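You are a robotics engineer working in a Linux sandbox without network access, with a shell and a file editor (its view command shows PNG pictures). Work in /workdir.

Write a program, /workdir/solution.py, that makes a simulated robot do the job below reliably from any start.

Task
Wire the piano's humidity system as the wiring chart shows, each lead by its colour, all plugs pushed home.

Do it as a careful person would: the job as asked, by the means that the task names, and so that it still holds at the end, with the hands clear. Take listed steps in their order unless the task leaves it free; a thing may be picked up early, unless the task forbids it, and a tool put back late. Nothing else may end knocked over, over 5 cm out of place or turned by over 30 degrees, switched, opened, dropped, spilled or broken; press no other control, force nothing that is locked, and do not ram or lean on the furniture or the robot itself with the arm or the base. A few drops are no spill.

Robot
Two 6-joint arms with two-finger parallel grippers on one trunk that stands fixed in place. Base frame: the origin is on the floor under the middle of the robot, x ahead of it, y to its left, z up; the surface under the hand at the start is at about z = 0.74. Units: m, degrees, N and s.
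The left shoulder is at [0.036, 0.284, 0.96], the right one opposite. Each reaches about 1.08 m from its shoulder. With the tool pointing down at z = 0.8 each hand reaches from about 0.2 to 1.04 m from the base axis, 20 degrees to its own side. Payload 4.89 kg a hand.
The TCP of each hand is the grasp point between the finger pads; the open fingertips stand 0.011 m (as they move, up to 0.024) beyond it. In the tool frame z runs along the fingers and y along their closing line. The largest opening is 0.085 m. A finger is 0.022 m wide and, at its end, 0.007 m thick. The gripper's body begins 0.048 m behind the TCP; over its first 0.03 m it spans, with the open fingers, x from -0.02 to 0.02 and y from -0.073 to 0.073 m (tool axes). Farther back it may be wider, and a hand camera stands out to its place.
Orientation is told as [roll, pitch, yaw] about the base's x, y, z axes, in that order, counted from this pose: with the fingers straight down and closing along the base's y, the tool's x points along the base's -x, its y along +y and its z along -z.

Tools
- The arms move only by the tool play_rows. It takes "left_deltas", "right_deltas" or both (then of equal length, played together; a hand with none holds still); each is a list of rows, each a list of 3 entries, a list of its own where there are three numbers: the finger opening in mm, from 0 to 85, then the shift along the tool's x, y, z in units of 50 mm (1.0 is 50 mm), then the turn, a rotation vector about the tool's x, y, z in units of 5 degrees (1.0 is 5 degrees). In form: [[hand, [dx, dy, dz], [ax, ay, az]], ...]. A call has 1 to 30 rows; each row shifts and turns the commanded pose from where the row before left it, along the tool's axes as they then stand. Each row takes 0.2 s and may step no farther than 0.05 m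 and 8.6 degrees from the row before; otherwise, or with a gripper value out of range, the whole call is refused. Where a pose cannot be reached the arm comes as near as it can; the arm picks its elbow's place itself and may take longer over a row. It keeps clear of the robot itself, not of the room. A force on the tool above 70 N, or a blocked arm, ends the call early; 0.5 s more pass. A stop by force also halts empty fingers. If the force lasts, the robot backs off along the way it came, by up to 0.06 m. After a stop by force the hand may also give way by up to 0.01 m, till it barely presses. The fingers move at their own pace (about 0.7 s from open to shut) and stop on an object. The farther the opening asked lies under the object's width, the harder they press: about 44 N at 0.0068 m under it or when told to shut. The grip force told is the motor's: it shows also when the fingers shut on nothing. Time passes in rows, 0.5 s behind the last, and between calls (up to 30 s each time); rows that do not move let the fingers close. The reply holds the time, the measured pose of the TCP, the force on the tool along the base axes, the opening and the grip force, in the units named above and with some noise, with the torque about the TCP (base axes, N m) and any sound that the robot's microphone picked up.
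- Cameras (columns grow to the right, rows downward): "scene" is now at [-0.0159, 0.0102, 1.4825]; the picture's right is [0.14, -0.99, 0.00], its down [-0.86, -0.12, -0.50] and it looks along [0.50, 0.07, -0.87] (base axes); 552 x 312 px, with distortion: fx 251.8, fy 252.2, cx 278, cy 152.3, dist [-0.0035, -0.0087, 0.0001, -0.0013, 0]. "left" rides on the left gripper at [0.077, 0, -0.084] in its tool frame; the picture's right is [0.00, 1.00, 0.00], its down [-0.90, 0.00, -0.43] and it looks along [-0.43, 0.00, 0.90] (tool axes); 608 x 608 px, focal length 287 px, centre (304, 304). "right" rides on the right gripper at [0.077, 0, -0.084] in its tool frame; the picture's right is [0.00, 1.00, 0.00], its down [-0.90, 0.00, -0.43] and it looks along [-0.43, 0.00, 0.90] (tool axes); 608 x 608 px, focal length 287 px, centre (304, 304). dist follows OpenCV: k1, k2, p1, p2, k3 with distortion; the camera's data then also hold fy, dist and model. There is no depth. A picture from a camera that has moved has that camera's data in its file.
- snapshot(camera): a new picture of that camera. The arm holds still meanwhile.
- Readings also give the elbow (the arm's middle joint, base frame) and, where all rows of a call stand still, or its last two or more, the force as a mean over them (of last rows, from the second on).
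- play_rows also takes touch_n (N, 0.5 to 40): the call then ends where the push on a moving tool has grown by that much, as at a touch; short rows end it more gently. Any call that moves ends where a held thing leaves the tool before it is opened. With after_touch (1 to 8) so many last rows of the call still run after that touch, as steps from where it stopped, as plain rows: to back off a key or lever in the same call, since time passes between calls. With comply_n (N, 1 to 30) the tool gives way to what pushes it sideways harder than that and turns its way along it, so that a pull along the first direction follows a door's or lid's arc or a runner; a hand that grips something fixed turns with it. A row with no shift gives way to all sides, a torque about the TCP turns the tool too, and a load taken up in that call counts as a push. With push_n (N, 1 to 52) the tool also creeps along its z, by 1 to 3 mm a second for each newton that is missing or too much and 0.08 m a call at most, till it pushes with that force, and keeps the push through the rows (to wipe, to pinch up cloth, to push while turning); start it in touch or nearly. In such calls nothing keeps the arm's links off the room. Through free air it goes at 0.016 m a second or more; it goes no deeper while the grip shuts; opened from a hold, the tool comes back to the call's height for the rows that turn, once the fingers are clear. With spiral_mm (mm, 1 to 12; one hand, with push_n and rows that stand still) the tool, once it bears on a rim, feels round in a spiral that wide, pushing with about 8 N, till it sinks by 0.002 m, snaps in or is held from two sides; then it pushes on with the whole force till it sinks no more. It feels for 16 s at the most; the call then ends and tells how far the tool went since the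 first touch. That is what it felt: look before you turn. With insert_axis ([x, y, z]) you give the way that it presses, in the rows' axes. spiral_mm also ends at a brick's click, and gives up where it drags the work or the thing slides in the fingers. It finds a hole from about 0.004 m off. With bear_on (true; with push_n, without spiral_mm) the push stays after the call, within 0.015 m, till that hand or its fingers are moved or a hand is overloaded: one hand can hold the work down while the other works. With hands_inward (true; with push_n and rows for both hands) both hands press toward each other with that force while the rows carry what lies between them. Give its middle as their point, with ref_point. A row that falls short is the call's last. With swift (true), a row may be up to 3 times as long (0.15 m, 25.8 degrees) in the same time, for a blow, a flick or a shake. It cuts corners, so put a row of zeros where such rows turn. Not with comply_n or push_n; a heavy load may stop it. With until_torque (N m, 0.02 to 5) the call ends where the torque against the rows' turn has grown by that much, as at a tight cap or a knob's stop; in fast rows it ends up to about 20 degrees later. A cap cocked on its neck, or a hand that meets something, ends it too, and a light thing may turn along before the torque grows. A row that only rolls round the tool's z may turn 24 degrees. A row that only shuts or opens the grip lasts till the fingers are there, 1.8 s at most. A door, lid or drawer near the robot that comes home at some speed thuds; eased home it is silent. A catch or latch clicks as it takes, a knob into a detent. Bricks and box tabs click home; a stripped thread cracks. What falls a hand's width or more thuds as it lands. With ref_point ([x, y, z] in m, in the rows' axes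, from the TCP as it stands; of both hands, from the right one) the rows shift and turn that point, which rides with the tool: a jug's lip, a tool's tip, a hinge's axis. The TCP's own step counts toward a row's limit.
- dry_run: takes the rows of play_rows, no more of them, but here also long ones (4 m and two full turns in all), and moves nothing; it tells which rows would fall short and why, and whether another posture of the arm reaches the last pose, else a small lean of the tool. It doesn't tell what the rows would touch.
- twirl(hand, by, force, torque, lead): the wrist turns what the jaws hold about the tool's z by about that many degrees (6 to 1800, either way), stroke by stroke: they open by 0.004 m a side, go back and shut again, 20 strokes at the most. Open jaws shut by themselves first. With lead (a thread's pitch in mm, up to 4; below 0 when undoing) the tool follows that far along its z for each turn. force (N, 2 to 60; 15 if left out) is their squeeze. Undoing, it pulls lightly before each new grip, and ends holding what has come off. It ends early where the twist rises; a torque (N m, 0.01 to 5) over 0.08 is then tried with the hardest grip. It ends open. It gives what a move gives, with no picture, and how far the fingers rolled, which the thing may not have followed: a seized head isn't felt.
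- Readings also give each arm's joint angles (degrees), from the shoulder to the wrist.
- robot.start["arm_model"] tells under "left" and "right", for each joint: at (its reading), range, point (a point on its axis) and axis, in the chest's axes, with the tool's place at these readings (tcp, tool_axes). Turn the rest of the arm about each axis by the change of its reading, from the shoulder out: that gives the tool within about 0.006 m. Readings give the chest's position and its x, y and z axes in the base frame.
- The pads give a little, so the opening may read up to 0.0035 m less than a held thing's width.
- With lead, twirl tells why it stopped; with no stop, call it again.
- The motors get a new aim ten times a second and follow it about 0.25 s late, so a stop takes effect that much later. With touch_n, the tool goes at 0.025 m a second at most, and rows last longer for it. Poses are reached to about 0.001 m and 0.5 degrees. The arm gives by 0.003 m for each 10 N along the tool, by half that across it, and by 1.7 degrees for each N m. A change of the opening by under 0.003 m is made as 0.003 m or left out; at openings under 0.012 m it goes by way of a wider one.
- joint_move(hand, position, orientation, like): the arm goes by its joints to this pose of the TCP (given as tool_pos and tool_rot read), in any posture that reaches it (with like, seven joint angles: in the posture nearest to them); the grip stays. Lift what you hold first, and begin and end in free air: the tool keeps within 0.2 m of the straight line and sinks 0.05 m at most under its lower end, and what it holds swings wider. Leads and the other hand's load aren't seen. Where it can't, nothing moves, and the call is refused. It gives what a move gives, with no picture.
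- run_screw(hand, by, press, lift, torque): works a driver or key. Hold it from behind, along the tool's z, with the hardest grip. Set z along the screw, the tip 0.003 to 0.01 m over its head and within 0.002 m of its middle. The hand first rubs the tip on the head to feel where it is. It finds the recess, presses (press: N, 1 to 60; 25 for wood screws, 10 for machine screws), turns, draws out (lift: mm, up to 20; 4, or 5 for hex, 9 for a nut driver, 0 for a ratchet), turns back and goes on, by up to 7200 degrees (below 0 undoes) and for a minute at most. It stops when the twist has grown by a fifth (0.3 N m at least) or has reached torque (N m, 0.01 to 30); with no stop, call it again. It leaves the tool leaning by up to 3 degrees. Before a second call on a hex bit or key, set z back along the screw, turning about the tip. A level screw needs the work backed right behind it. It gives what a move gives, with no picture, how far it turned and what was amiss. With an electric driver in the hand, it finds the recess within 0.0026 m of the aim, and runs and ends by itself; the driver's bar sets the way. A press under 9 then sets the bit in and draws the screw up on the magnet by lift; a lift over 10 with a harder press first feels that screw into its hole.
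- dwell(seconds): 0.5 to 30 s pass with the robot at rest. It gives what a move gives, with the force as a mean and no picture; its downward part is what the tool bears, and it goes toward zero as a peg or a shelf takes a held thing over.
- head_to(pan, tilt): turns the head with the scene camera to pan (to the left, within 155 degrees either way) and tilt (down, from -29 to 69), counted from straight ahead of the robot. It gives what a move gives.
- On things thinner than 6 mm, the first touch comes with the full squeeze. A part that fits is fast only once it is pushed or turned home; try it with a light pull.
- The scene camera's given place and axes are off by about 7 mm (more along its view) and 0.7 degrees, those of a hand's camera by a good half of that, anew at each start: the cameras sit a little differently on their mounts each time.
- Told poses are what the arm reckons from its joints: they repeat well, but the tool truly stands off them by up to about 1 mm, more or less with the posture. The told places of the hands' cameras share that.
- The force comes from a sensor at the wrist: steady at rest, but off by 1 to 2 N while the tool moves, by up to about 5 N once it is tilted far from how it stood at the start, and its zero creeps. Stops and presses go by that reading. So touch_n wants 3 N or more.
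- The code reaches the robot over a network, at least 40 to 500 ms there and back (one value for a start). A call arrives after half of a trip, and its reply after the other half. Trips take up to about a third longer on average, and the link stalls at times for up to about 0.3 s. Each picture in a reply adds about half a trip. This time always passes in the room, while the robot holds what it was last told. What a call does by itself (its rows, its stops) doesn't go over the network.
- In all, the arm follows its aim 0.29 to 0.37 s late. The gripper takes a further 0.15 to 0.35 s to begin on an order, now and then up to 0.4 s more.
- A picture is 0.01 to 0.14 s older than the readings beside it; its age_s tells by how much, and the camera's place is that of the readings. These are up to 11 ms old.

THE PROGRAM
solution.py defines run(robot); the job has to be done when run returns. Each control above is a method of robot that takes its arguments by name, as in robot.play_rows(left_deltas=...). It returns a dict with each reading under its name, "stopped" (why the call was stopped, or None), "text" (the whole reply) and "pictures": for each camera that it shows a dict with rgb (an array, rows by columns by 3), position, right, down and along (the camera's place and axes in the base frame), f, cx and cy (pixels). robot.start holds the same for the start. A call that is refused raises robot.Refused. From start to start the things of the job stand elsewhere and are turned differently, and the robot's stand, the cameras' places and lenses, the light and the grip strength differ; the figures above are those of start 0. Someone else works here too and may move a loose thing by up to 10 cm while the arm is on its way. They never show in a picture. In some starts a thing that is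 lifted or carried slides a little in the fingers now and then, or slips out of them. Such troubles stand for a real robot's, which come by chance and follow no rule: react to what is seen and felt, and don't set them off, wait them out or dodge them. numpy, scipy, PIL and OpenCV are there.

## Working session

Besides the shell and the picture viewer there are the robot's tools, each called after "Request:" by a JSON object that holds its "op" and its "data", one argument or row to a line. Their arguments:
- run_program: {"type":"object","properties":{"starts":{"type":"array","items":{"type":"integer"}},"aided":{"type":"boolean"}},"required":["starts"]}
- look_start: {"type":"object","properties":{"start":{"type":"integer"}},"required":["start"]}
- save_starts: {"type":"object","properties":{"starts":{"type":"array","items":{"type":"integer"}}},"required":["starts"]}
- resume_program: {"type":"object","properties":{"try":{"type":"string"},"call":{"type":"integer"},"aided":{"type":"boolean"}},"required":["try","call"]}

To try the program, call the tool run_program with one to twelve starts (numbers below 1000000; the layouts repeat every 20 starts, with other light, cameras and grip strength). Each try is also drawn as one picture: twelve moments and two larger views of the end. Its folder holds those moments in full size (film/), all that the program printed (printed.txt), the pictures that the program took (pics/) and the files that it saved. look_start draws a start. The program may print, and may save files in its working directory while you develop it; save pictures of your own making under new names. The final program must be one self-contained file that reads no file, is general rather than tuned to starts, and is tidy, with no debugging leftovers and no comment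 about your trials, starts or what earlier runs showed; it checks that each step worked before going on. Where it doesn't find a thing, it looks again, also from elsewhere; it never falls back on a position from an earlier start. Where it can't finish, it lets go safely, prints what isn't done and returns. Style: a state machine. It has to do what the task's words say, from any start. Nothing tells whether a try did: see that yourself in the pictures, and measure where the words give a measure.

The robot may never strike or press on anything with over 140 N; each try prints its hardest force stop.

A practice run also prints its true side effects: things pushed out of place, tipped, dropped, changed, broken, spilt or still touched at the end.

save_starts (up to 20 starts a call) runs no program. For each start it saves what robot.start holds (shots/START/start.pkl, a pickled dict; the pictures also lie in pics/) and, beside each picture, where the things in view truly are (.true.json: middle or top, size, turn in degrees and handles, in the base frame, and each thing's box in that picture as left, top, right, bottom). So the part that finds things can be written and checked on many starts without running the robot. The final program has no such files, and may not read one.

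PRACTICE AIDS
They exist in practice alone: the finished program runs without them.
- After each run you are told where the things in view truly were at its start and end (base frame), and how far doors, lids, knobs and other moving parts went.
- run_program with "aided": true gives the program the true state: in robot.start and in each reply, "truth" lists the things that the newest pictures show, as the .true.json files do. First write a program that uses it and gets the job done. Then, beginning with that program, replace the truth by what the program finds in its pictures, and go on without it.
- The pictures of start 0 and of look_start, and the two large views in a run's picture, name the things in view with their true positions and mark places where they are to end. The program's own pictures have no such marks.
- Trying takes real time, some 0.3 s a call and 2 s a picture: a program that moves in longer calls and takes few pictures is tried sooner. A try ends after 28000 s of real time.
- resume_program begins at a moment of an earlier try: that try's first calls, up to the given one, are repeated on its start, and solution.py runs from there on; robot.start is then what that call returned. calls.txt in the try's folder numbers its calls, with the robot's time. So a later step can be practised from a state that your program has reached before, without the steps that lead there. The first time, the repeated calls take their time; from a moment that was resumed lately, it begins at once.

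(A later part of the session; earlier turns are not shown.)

View /workdir/v/scene0.png

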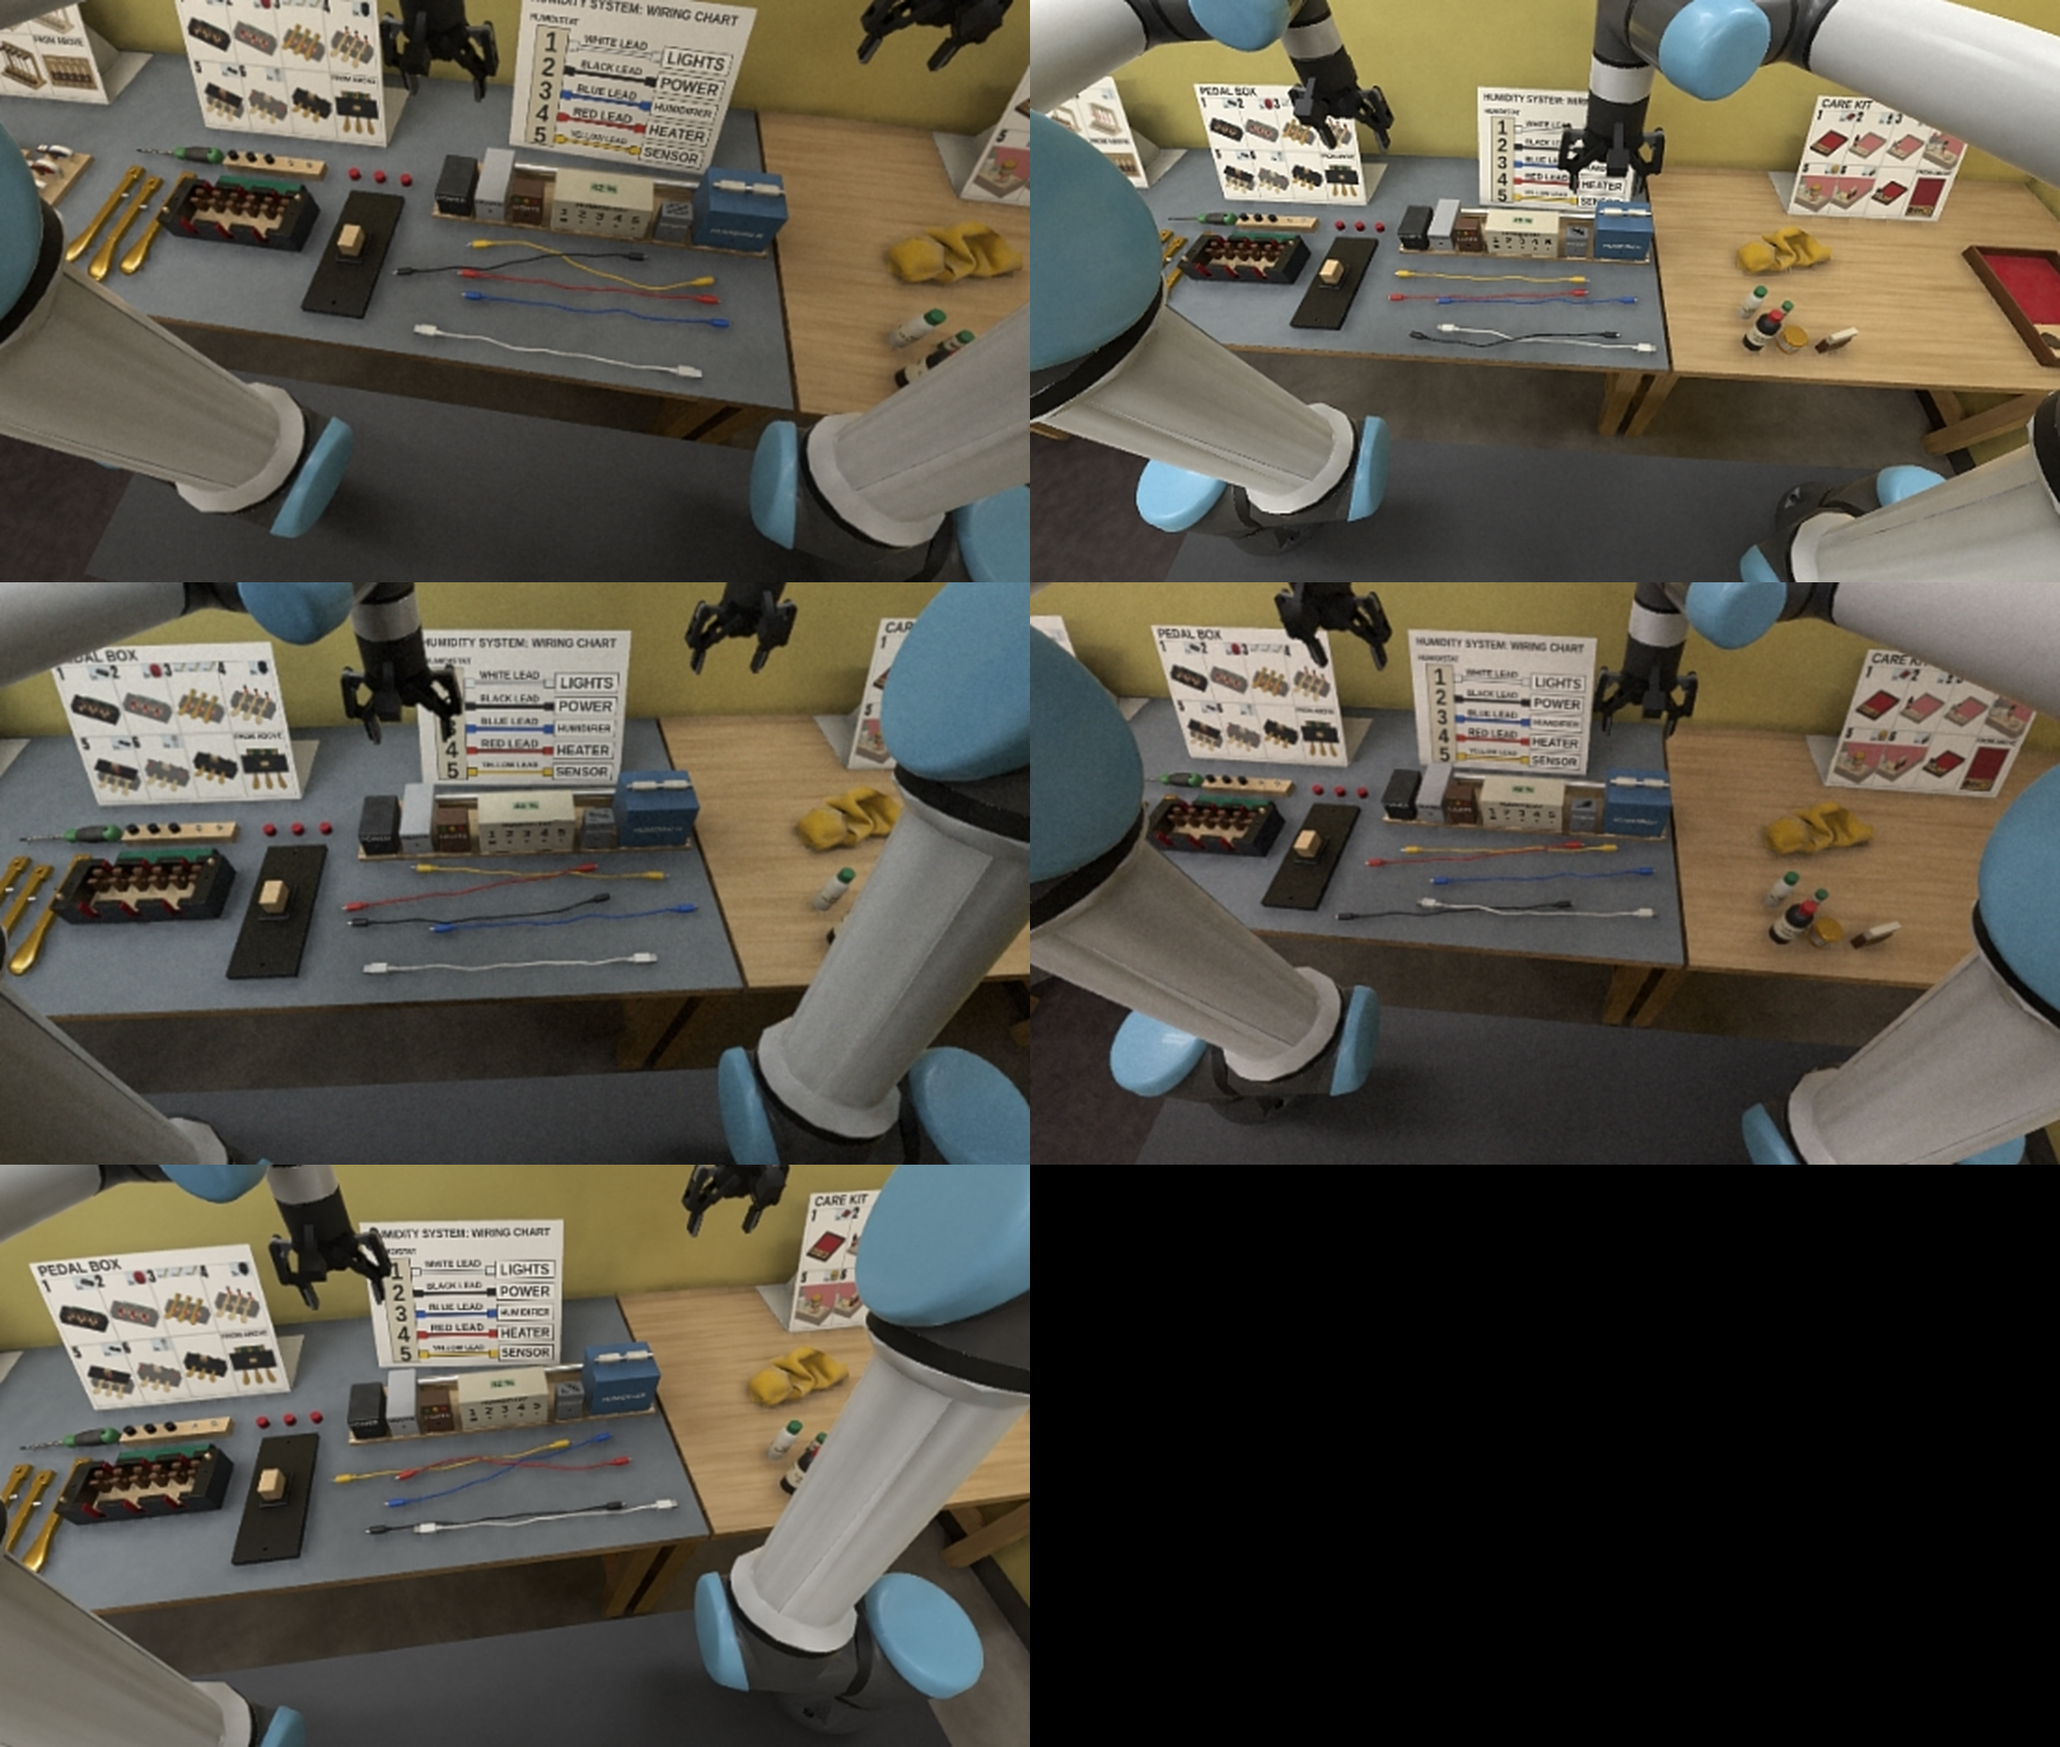

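View /workdir/v/scene1.png

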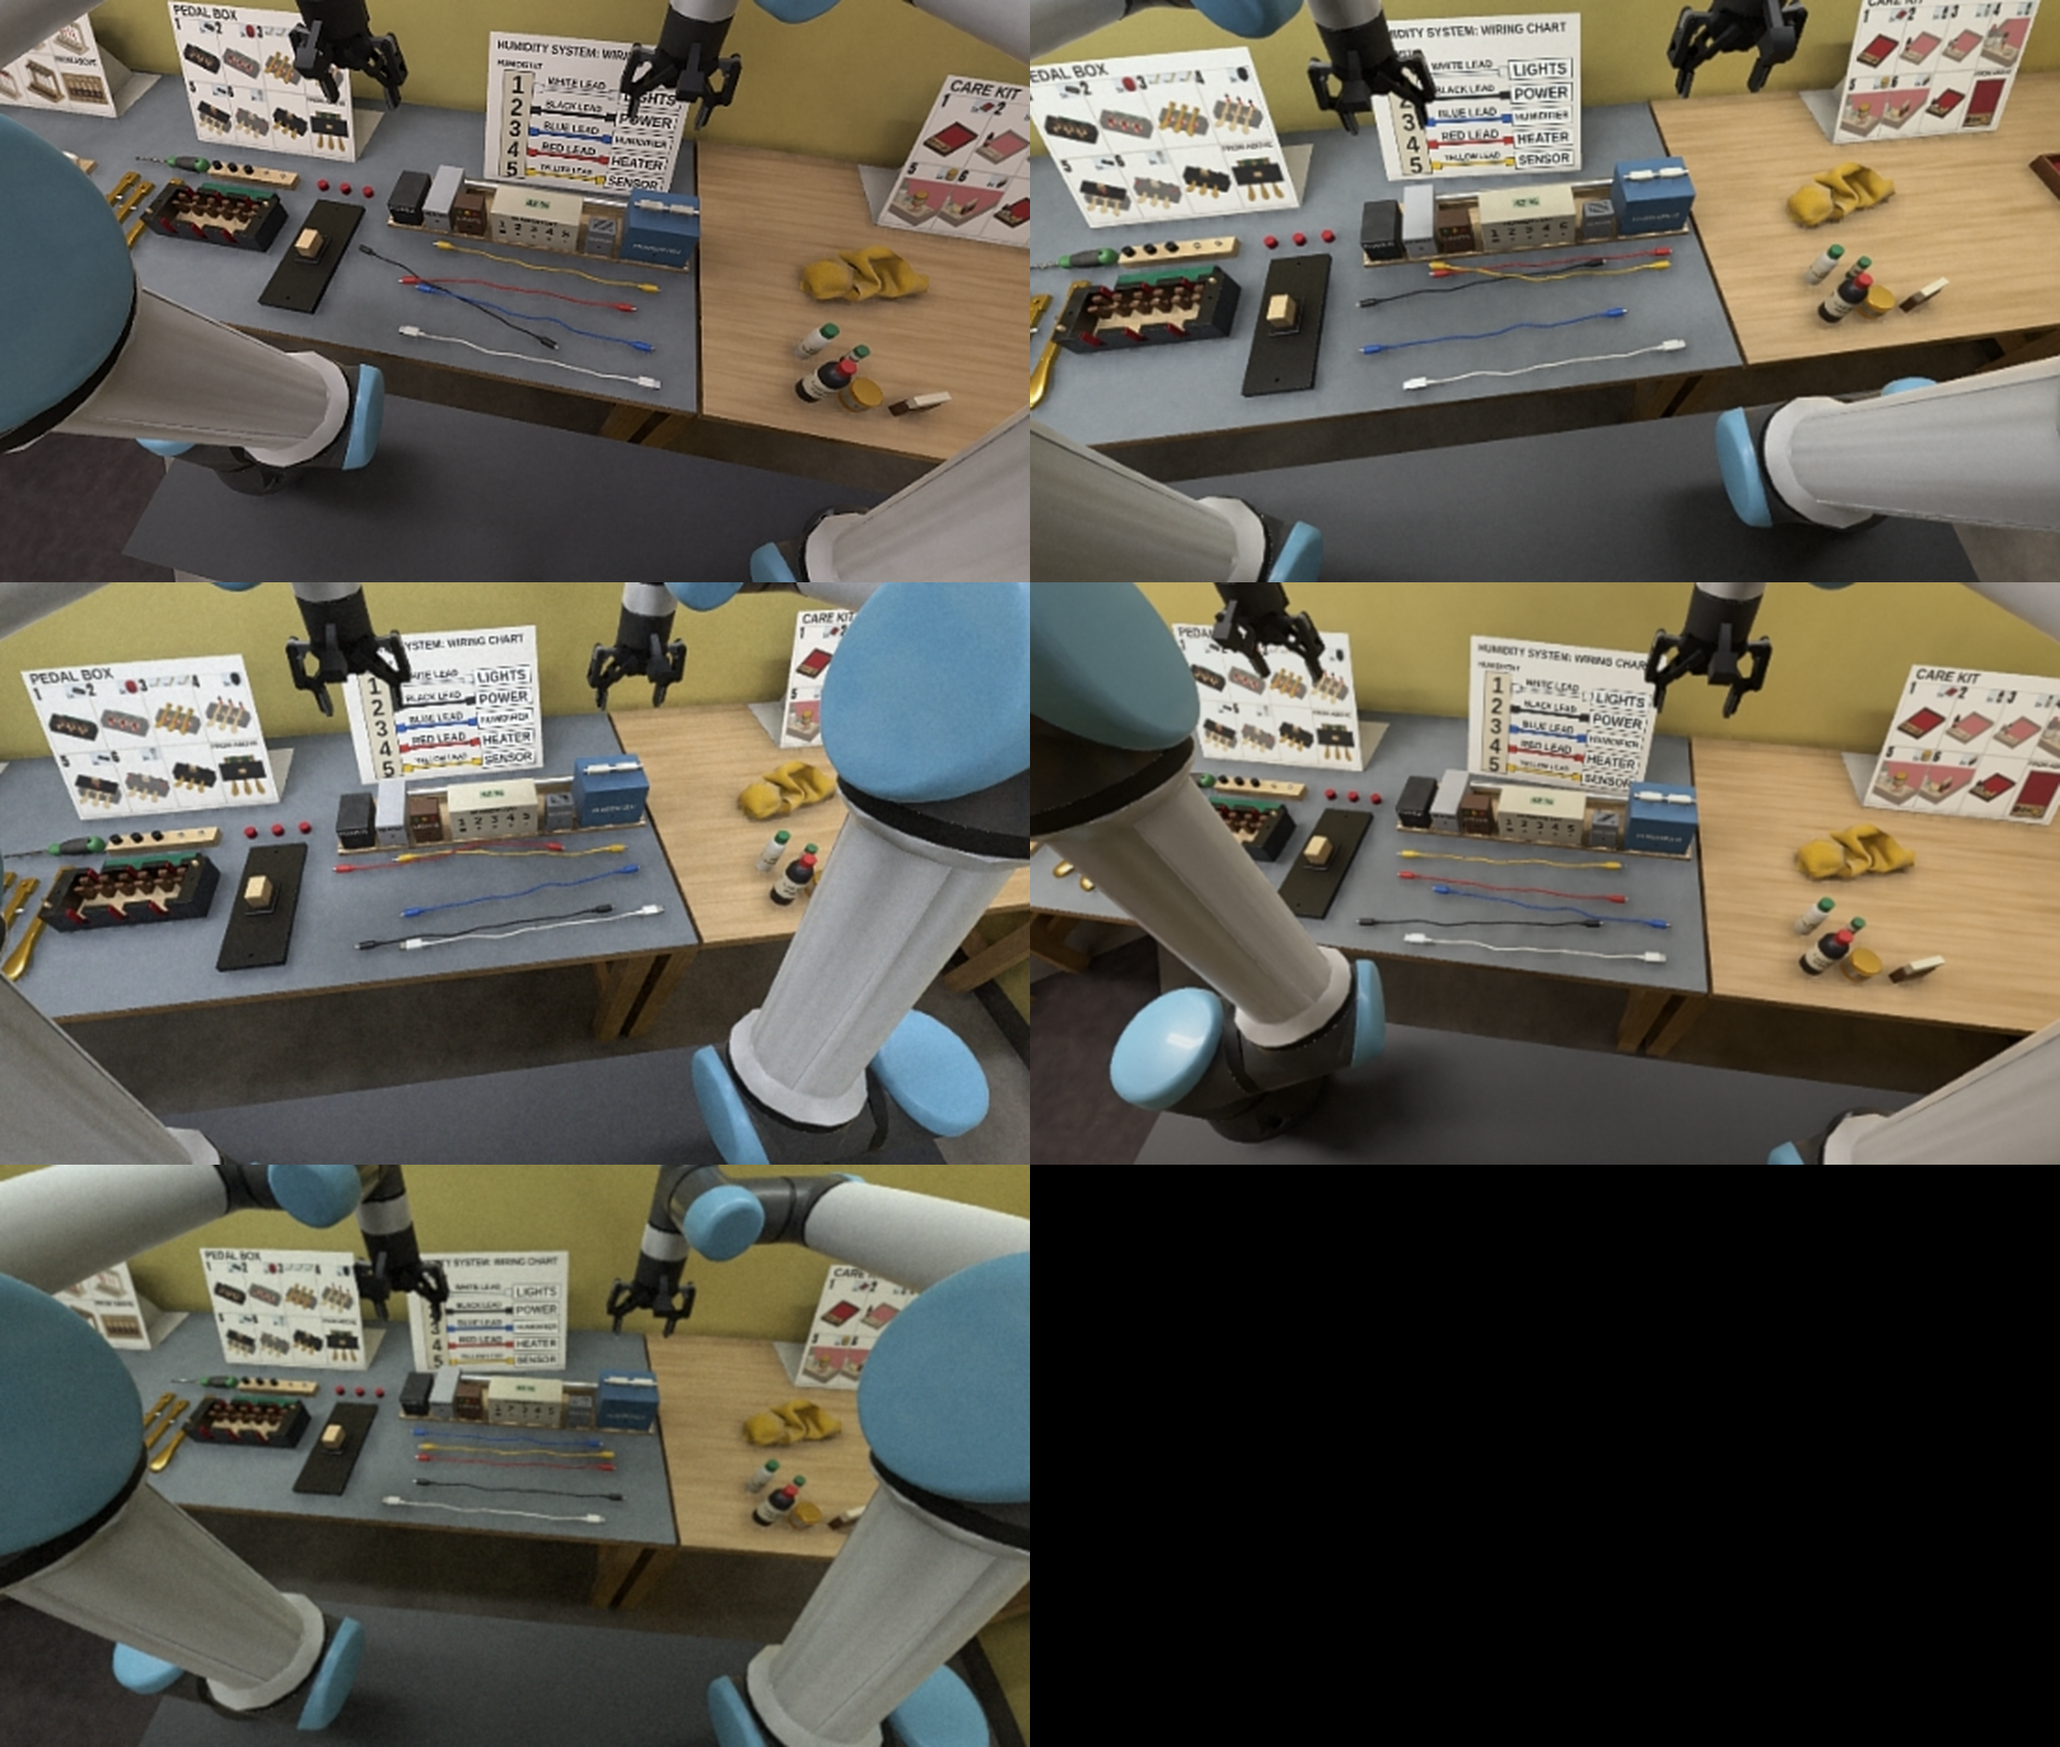

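View /workdir/v/scene2.png

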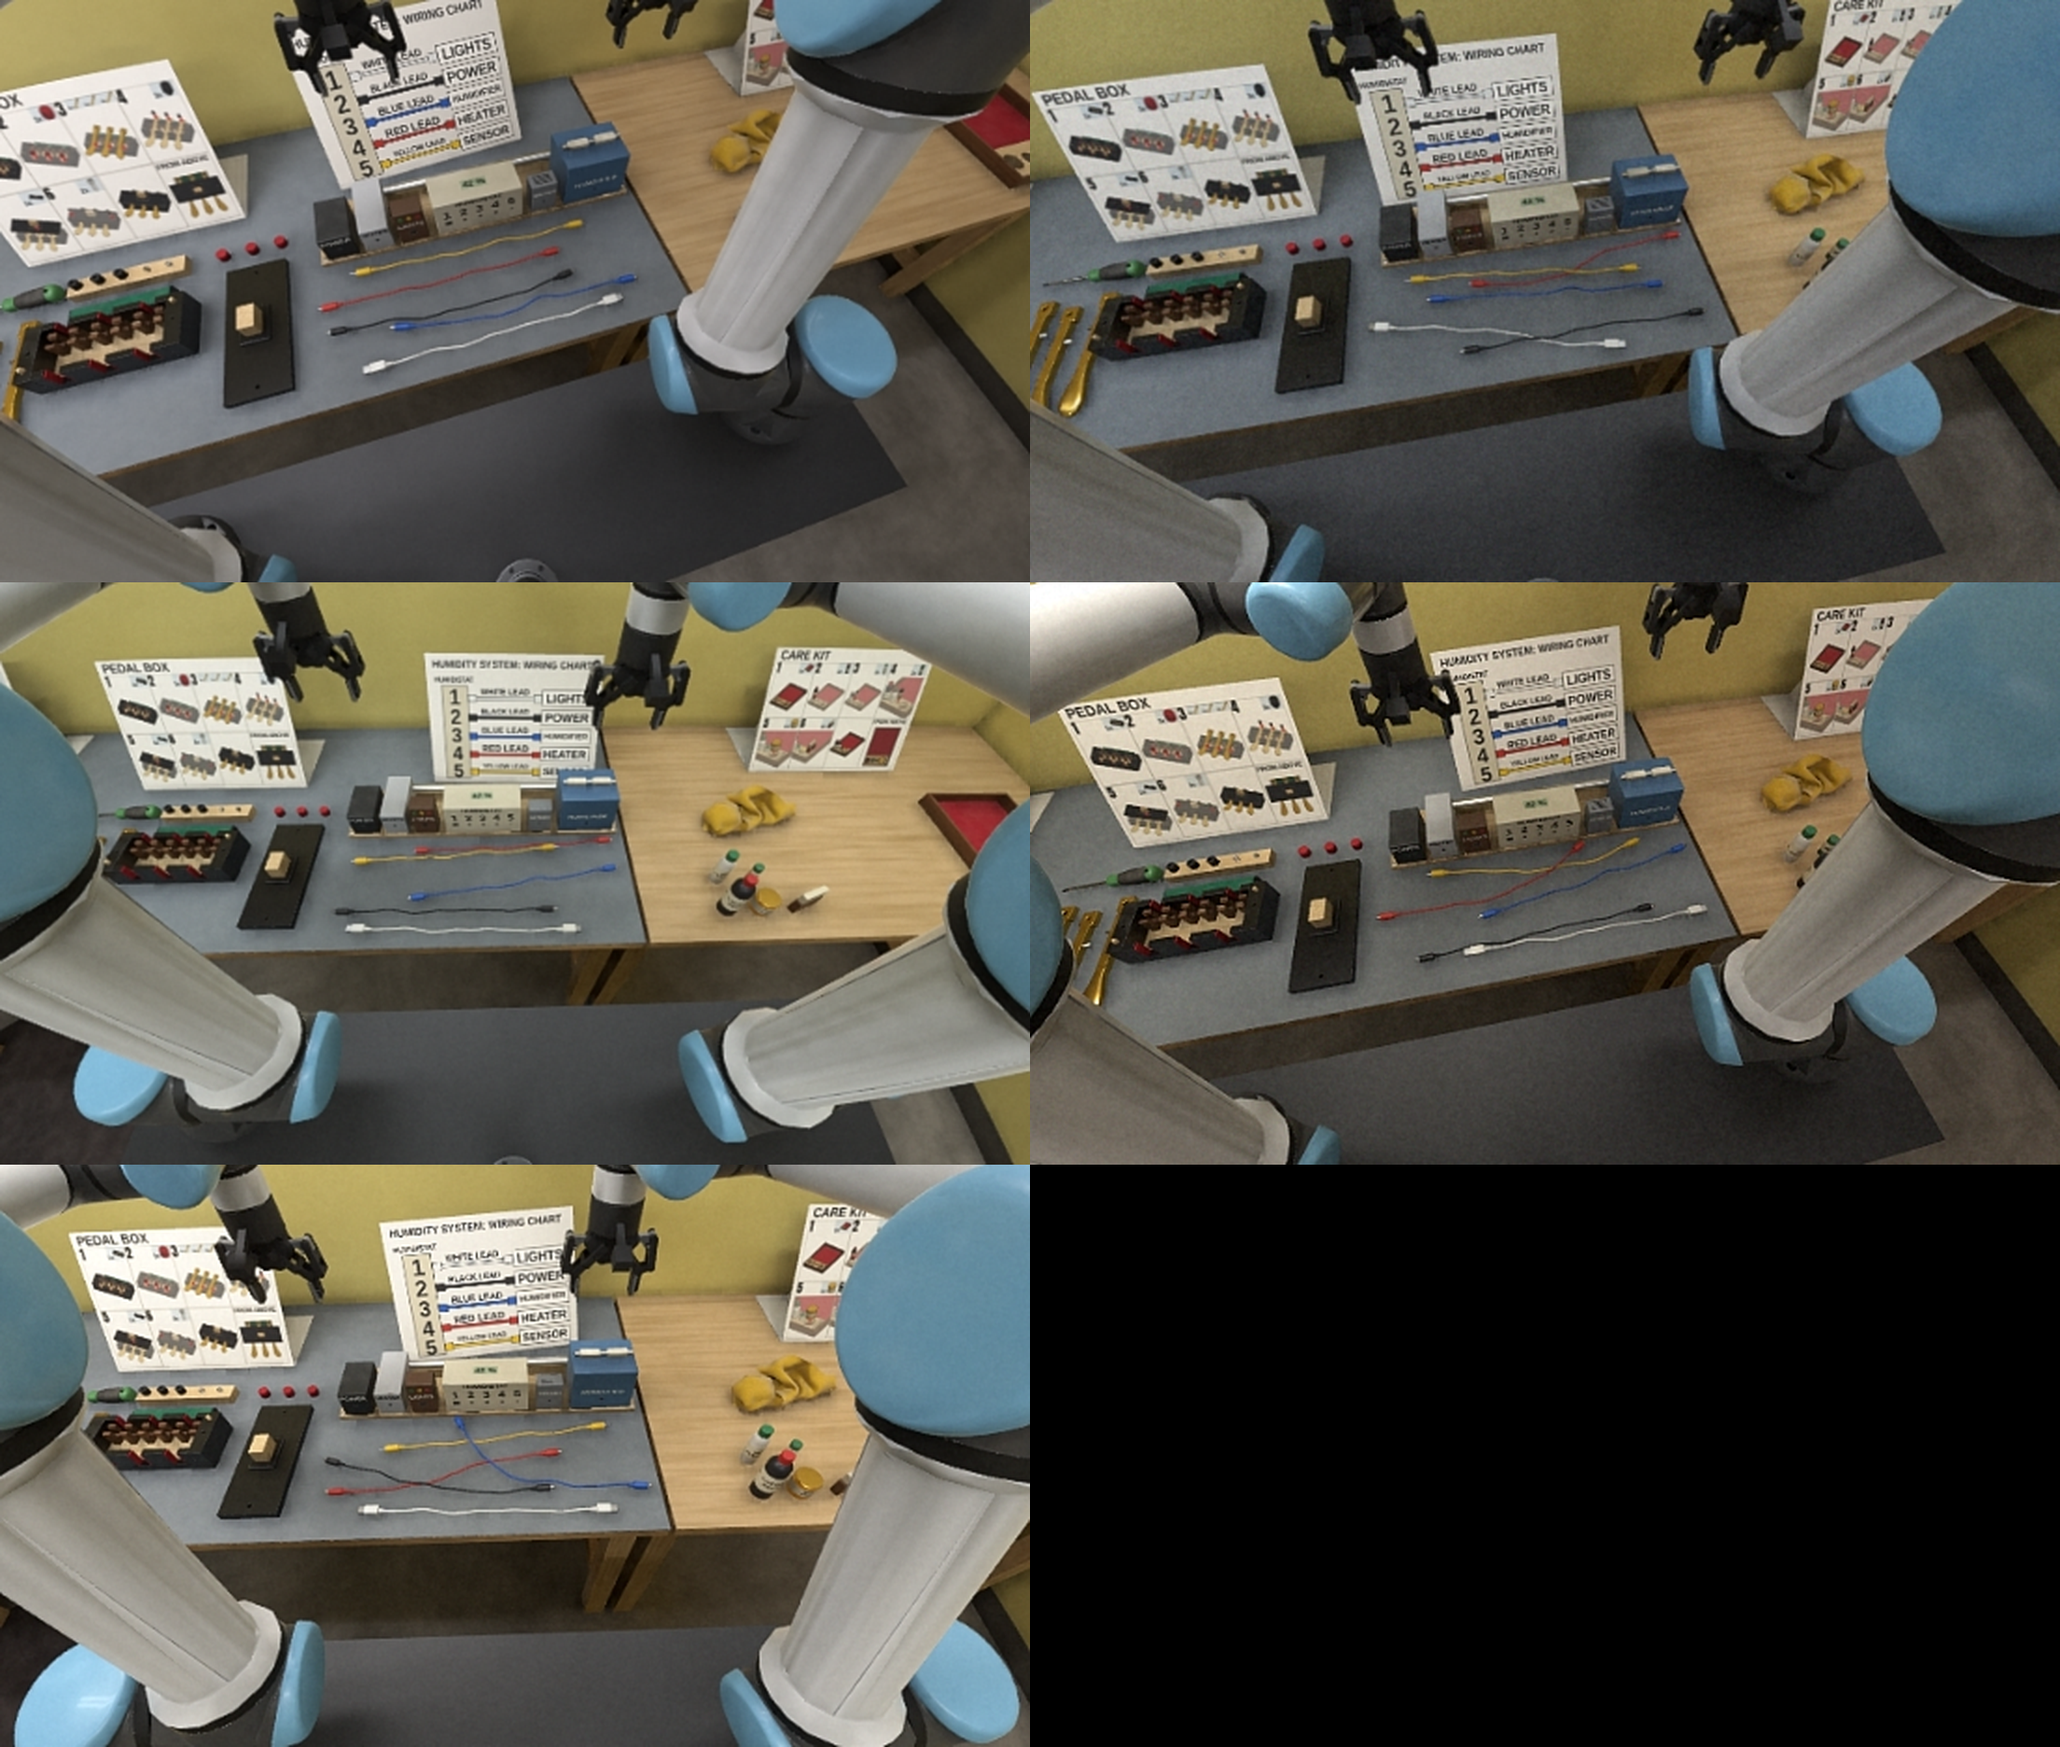

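View /workdir/v/scene3.png

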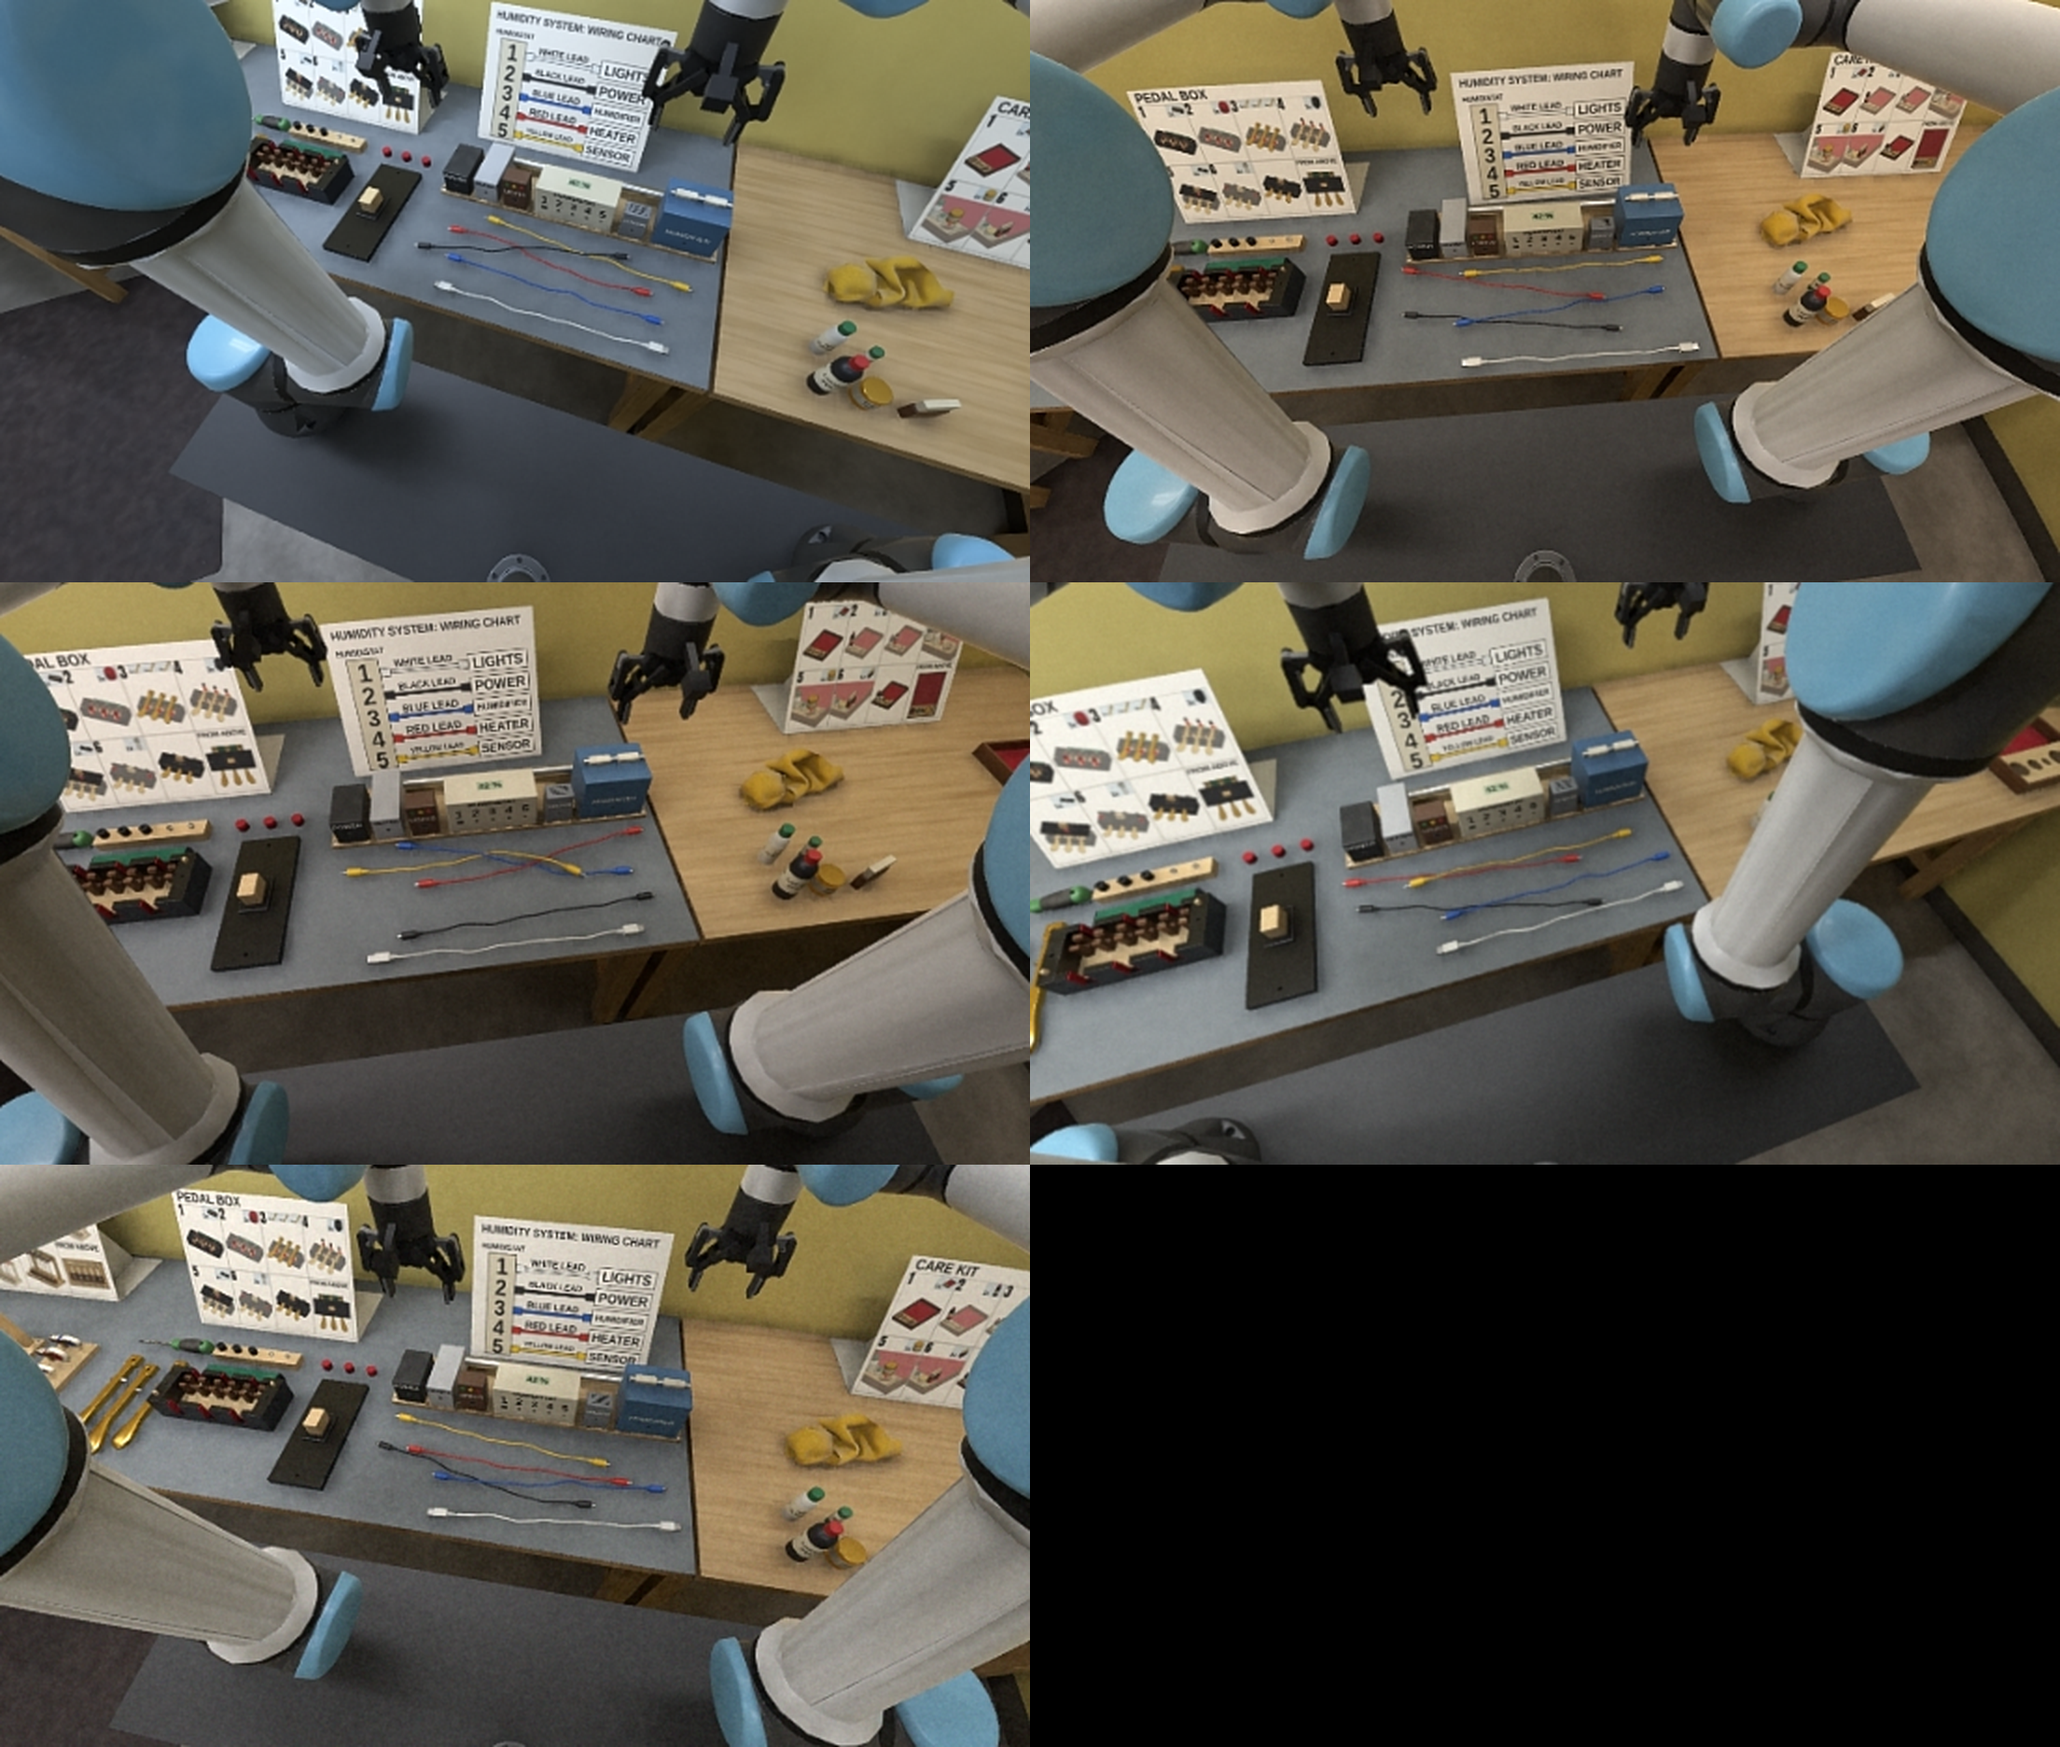

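```bash
cd /workdir; python3 -c "
import json,glob,pickle
for s in range(20):
    th={}
    for c in ['scene','left','right']:
        for t in json.load(open(f'shots/{s}/pics/000_{c}.true.json'))['things']:
            th[(t['name'],tuple(t['centre']))]=t
    d=pickle.load(open(f'shots/{s}/start.pkl','rb'))
    print(s,d['left_tool_pos'],d['right_tool_pos'],d['chest position'],d['head pan, tilt'])
    print('   ',' '.join(f\"{k[0][:-5]}({k[1][0]:.2f},{k[1][1]:.2f},{k[1][2]:.3f},{t['yaw']:.0f})\" for k,t in sorted(th.items()) if 'plug' in k[0]))
    print('   ',[k for k in th if 'plug' not in k[0] and 'lead' not in k[0]])
"
```

```text
0 [0.5232, 0.2014, 1.0537] [0.6342, -0.401, 1.0901] [-0.0002, 0.0, 0.96] [8.3, 59.9]
    black(0.40,0.29,0.747,13) black(0.50,-0.12,0.747,-177) blue(0.37,0.16,0.747,2) blue(0.38,-0.27,0.747,-178) red(0.41,0.18,0.747,1) red(0.42,-0.25,0.747,-178) white(0.28,-0.21,0.747,179) white(0.29,0.22,0.747,-1) yellow(0.46,-0.25,0.747,-162) yellow(0.48,0.17,0.747,14)
    [('felt buffer', (0.612, 0.35, 0.749))]
1 [0.5636, 0.3653, 1.1081] [0.4709, -0.0573, 1.1104] [-0.0001, -0.0002, 0.96] [3.7, 52.9]
    black(0.39,0.31,0.747,-11) black(0.42,-0.11,0.747,-180) blue(0.49,0.27,0.747,4) blue(0.52,-0.15,0.747,-176) red(0.49,0.39,0.747,5) red(0.53,-0.04,0.747,-175) white(0.39,-0.18,0.747,177) white(0.41,0.25,0.747,-1) yellow(0.56,0.39,0.747,1) yellow(0.57,-0.04,0.747,-179)
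    [('pedal box cover', (0.532, 0.545, 0.768))]
2 [0.548, 0.1186, 1.0636] [0.686, -0.3564, 1.0691] [-0.0001, -0.0001, 0.9601] [-2.4, 53.7]
    black(0.44,0.25,0.747,0) black(0.48,-0.17,0.747,-165) blue(0.43,0.11,0.747,3) blue(0.45,-0.32,0.747,-177) red(0.48,0.27,0.747,9) red(0.54,-0.16,0.747,-171) white(0.35,-0.22,0.747,180) white(0.35,0.21,0.747,0) yellow(0.52,-0.28,0.747,175) yellow(0.56,0.15,0.747,-5)
    [('felt buffer', (0.662, 0.35, 0.749))]
3 [0.5846, 0.3521, 1.1307] [0.5525, -0.0951, 1.0605] [-0.0001, -0.0, 0.96] [5.1, 54.9]
    black(0.34,0.42,0.747,8) black(0.40,0.00,0.747,-171) blue(0.44,0.26,0.747,8) blue(0.50,-0.17,0.747,-172) red(0.47,0.41,0.747,10) red(0.55,-0.01,0.747,-171) white(0.38,0.27,0.747,-3) white(0.40,-0.16,0.747,-176) yellow(0.51,0.34,0.747,6) yellow(0.55,-0.09,0.747,-173)
    [('felt buffer', (0.662, 0.5, 0.749))]
4 [0.5826, 0.1762, 1.0848] [0.6664, -0.4159, 1.1026] [-0.0, -0.0001, 0.9602] [-6.8, 54.9]
    black(0.37,-0.22,0.747,179) black(0.38,0.21,0.747,-1) blue(0.43,0.17,0.747,3) blue(0.53,-0.24,0.747,-167) red(0.47,-0.26,0.747,-176) red(0.49,0.16,0.747,17) white(0.36,-0.31,0.747,179) white(0.37,0.12,0.747,-2) yellow(0.50,0.28,0.747,2) yellow(0.53,-0.15,0.747,-173)
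    [('felt buffer', (0.662, 0.35, 0.749))]
5 [0.4953, 0.3571, 1.0919] [0.555, -0.078, 1.0801] [0.0001, -0.0001, 0.9601] [11.6, 57.8]
    black(0.33,0.04,0.747,162) black(0.46,0.45,0.747,-17) blue(0.35,-0.13,0.747,174) blue(0.39,0.29,0.747,-5) red(0.41,0.33,0.747,12) red(0.43,-0.09,0.747,-180) white(0.28,-0.14,0.747,178) white(0.30,0.29,0.747,-2) yellow(0.48,-0.14,0.747,177) yellow(0.50,0.29,0.747,-3)
    [('wiring chart', (0.814, 0.047, 0.873))]
6 [0.5424, 0.141, 1.0601] [0.4791, -0.2905, 1.1246] [0.0001, -0.0, 0.9601] [-6.5, 57.8]
    black(0.45,0.26,0.747,6) black(0.48,-0.17,0.747,-175) blue(0.36,0.25,0.747,2) blue(0.37,-0.18,0.747,-178) red(0.49,-0.30,0.747,178) red(0.50,0.13,0.747,1) white(0.28,0.17,0.747,2) white(0.30,-0.26,0.747,-178) yellow(0.46,-0.29,0.747,-180) yellow(0.52,0.14,0.747,-16)
    [('felt buffer', (0.612, 0.35, 0.749))]
7 [0.5865, 0.1308, 1.1072] [0.6464, -0.2784, 1.0414] [-0.0002, -0.0001, 0.96] [-7.3, 52.4]
    black(0.42,0.20,0.747,3) black(0.44,-0.23,0.747,-177) blue(0.47,0.12,0.747,6) blue(0.52,-0.30,0.747,-174) red(0.59,0.26,0.747,-2) red(0.60,-0.16,0.747,161) white(0.41,0.12,0.747,2) white(0.42,-0.31,0.747,-178) yellow(0.58,-0.29,0.747,178) yellow(0.60,0.14,0.747,7)
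    [('key cleaner bottle', (0.5, -0.57, 0.788))]
8 [0.6149, 0.5187, 1.0896] [0.5471, -0.1188, 1.1304] [-0.0001, 0.0, 0.96] [8.1, 54.6]
    black(0.35,0.40,0.747,7) black(0.41,-0.02,0.747,-173) blue(0.42,-0.14,0.747,177) blue(0.44,0.28,0.747,-3) red(0.47,-0.07,0.747,180) red(0.47,0.36,0.747,0) white(0.33,0.30,0.747,3) white(0.35,-0.13,0.747,-177) yellow(0.52,0.38,0.747,3) yellow(0.55,-0.05,0.747,-177)
    [('felt buffer', (0.662, 0.5, 0.749))]
9 [0.5702, 0.2489, 1.0929] [0.6416, -0.1675, 1.0375] [-0.0, 0.0, 0.9599] [5.1, 52.3]
    black(0.45,-0.16,0.747,180) black(0.45,0.27,0.747,0) blue(0.59,0.31,0.747,0) blue(0.59,-0.12,0.747,-180) red(0.51,0.28,0.747,1) red(0.52,-0.15,0.747,-179) white(0.39,-0.11,0.747,179) white(0.39,0.32,0.747,-1) yellow(0.55,0.28,0.747,2) yellow(0.56,-0.15,0.747,-178)
    [('key cleaner bottle', (0.5, -0.47, 0.788))]
10 [0.5591, 0.0447, 1.0959] [0.637, -0.4311, 1.0286] [0.0, -0.0001, 0.96] [-16.6, 60.8]
    black(0.38,-0.22,0.747,-172) black(0.38,0.21,0.747,-5) blue(0.33,-0.33,0.747,176) blue(0.36,0.10,0.747,-12) red(0.43,-0.21,0.747,180) red(0.44,0.22,0.747,0) white(0.30,0.15,0.747,1) white(0.30,-0.28,0.747,-179) yellow(0.48,-0.28,0.747,179) yellow(0.50,0.15,0.747,-1)
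    [('wiring chart', (0.834, -0.029, 0.873))]
11 [0.5513, 0.0962, 1.1166] [0.557, -0.4178, 1.0824] [-0.0, 0.0, 0.9599] [-10.7, 58.3]
    black(0.32,0.06,0.747,-2) black(0.32,-0.37,0.747,-180) blue(0.40,-0.31,0.747,174) blue(0.44,0.12,0.747,-7) red(0.46,0.04,0.747,-11) red(0.51,-0.38,0.747,-179) white(0.28,-0.19,0.747,169) white(0.39,0.22,0.747,-11) yellow(0.44,-0.27,0.747,174) yellow(0.49,0.15,0.747,-5)
    [('wiring chart', (0.799, 0.016, 0.873))]
12 [0.5921, 0.2923, 1.1094] [0.5255, -0.1954, 1.1003] [0.0001, -0.0, 0.96] [-1.4, 56.4]
    black(0.38,-0.08,0.747,180) black(0.38,0.35,0.747,0) blue(0.41,0.19,0.747,9) blue(0.48,-0.23,0.747,-171) red(0.54,0.20,0.747,3) red(0.56,-0.23,0.747,-177) white(0.33,-0.12,0.747,179) white(0.34,0.31,0.747,-1) yellow(0.51,0.33,0.747,4) yellow(0.54,-0.10,0.747,-176)
    [('felt buffer', (0.662, 0.45, 0.749))]
13 [0.5533, 0.0902, 1.0584] [0.5941, -0.348, 1.1258] [-0.0, -0.0, 0.9598] [-10.5, 56.8]
    black(0.32,0.16,0.747,3) black(0.34,-0.27,0.747,-177) blue(0.39,0.03,0.747,10) blue(0.46,-0.39,0.747,-167) red(0.42,0.23,0.747,0) red(0.51,-0.17,0.747,-146) white(0.31,-0.37,0.747,-180) white(0.31,0.07,0.747,0) yellow(0.50,-0.30,0.747,-163) yellow(0.50,0.13,0.747,-6)
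    [('felt buffer', (0.612, 0.3, 0.749))]
14 [0.6341, 0.3573, 1.0524] [0.6443, -0.1554, 1.0422] [0.0, 0.0001, 0.9599] [-1.6, 53.6]
    black(0.44,-0.05,0.747,-177) black(0.52,0.36,0.747,-18) blue(0.44,-0.24,0.747,174) blue(0.61,0.12,0.747,-63) red(0.45,0.34,0.747,0) red(0.52,-0.07,0.747,-175) white(0.39,-0.16,0.747,178) white(0.40,0.27,0.747,-2) yellow(0.55,0.25,0.747,6) yellow(0.59,-0.18,0.747,-174)
    [('felt buffer', (0.712, 0.45, 0.749))]
15 [0.5298, 0.4063, 1.038] [0.4722, -0.0468, 1.1302] [0.0002, -0.0001, 0.9601] [18.6, 58.4]
    black(0.42,0.39,0.747,13) black(0.54,-0.02,0.747,-167) blue(0.41,-0.11,0.747,178) blue(0.42,0.32,0.747,-2) red(0.46,-0.08,0.747,-177) red(0.49,0.34,0.747,5) white(0.34,0.31,0.747,1) white(0.35,-0.12,0.747,-179) yellow(0.50,-0.16,0.747,174) yellow(0.54,0.27,0.747,-6)
    [('pedal box cover', (0.482, 0.545, 0.768))]
16 [0.625, 0.2007, 1.0779] [0.5446, -0.2555, 1.0487] [0.0, 0.0003, 0.96] [-4.5, 57.4]
    black(0.33,-0.17,0.747,171) black(0.40,0.25,0.747,-9) blue(0.37,0.14,0.747,6) blue(0.42,-0.29,0.747,-174) red(0.41,-0.15,0.747,169) red(0.51,0.26,0.747,-14) white(0.28,-0.32,0.747,180) white(0.28,0.11,0.747,0) yellow(0.49,0.13,0.747,1) yellow(0.50,-0.30,0.747,-179)
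    [('felt buffer', (0.612, 0.35, 0.749))]
17 [0.6852, 0.2578, 1.0471] [0.5213, -0.2857, 1.0577] [0.0, -0.0, 0.9599] [-7.4, 55.9]
    black(0.37,0.12,0.747,3) black(0.39,-0.30,0.747,-177) blue(0.46,-0.28,0.747,174) blue(0.57,0.13,0.747,-13) red(0.47,0.09,0.747,-1) red(0.55,-0.33,0.747,-175) white(0.33,-0.26,0.747,180) white(0.33,0.17,0.747,0) yellow(0.47,-0.19,0.751,143) yellow(0.52,0.23,0.747,-4)
    [('felt buffer', (0.662, 0.35, 0.749))]
18 [0.4707, 0.0571, 1.1254] [0.6145, -0.4004, 1.0716] [-0.0001, 0.0, 0.96] [-16.8, 58.9]
    black(0.32,-0.22,0.747,165) black(0.43,0.20,0.747,-15) blue(0.37,0.04,0.747,2) blue(0.38,-0.39,0.747,-179) red(0.43,-0.21,0.747,171) red(0.49,0.21,0.747,-9) white(0.31,-0.37,0.747,-180) white(0.31,0.06,0.747,0) yellow(0.46,-0.33,0.747,179) yellow(0.46,0.10,0.747,4)
    [('key cleaner bottle', (0.4, -0.62, 0.788))]
19 [0.5054, 0.2413, 1.0742] [0.6233, -0.2323, 1.0615] [0.0001, 0.0001, 0.96] [9.6, 57.8]
    black(0.35,-0.07,0.747,-177) black(0.42,0.35,0.747,-10) blue(0.37,0.22,0.747,-2) blue(0.41,-0.21,0.747,-174) red(0.41,-0.14,0.747,-179) red(0.42,0.29,0.747,-2) white(0.29,0.20,0.747,6) white(0.33,-0.23,0.747,-174) yellow(0.45,-0.10,0.747,174) yellow(0.50,0.33,0.747,-6)
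    [('wiring chart', (0.809, 0.026, 0.873))]
```

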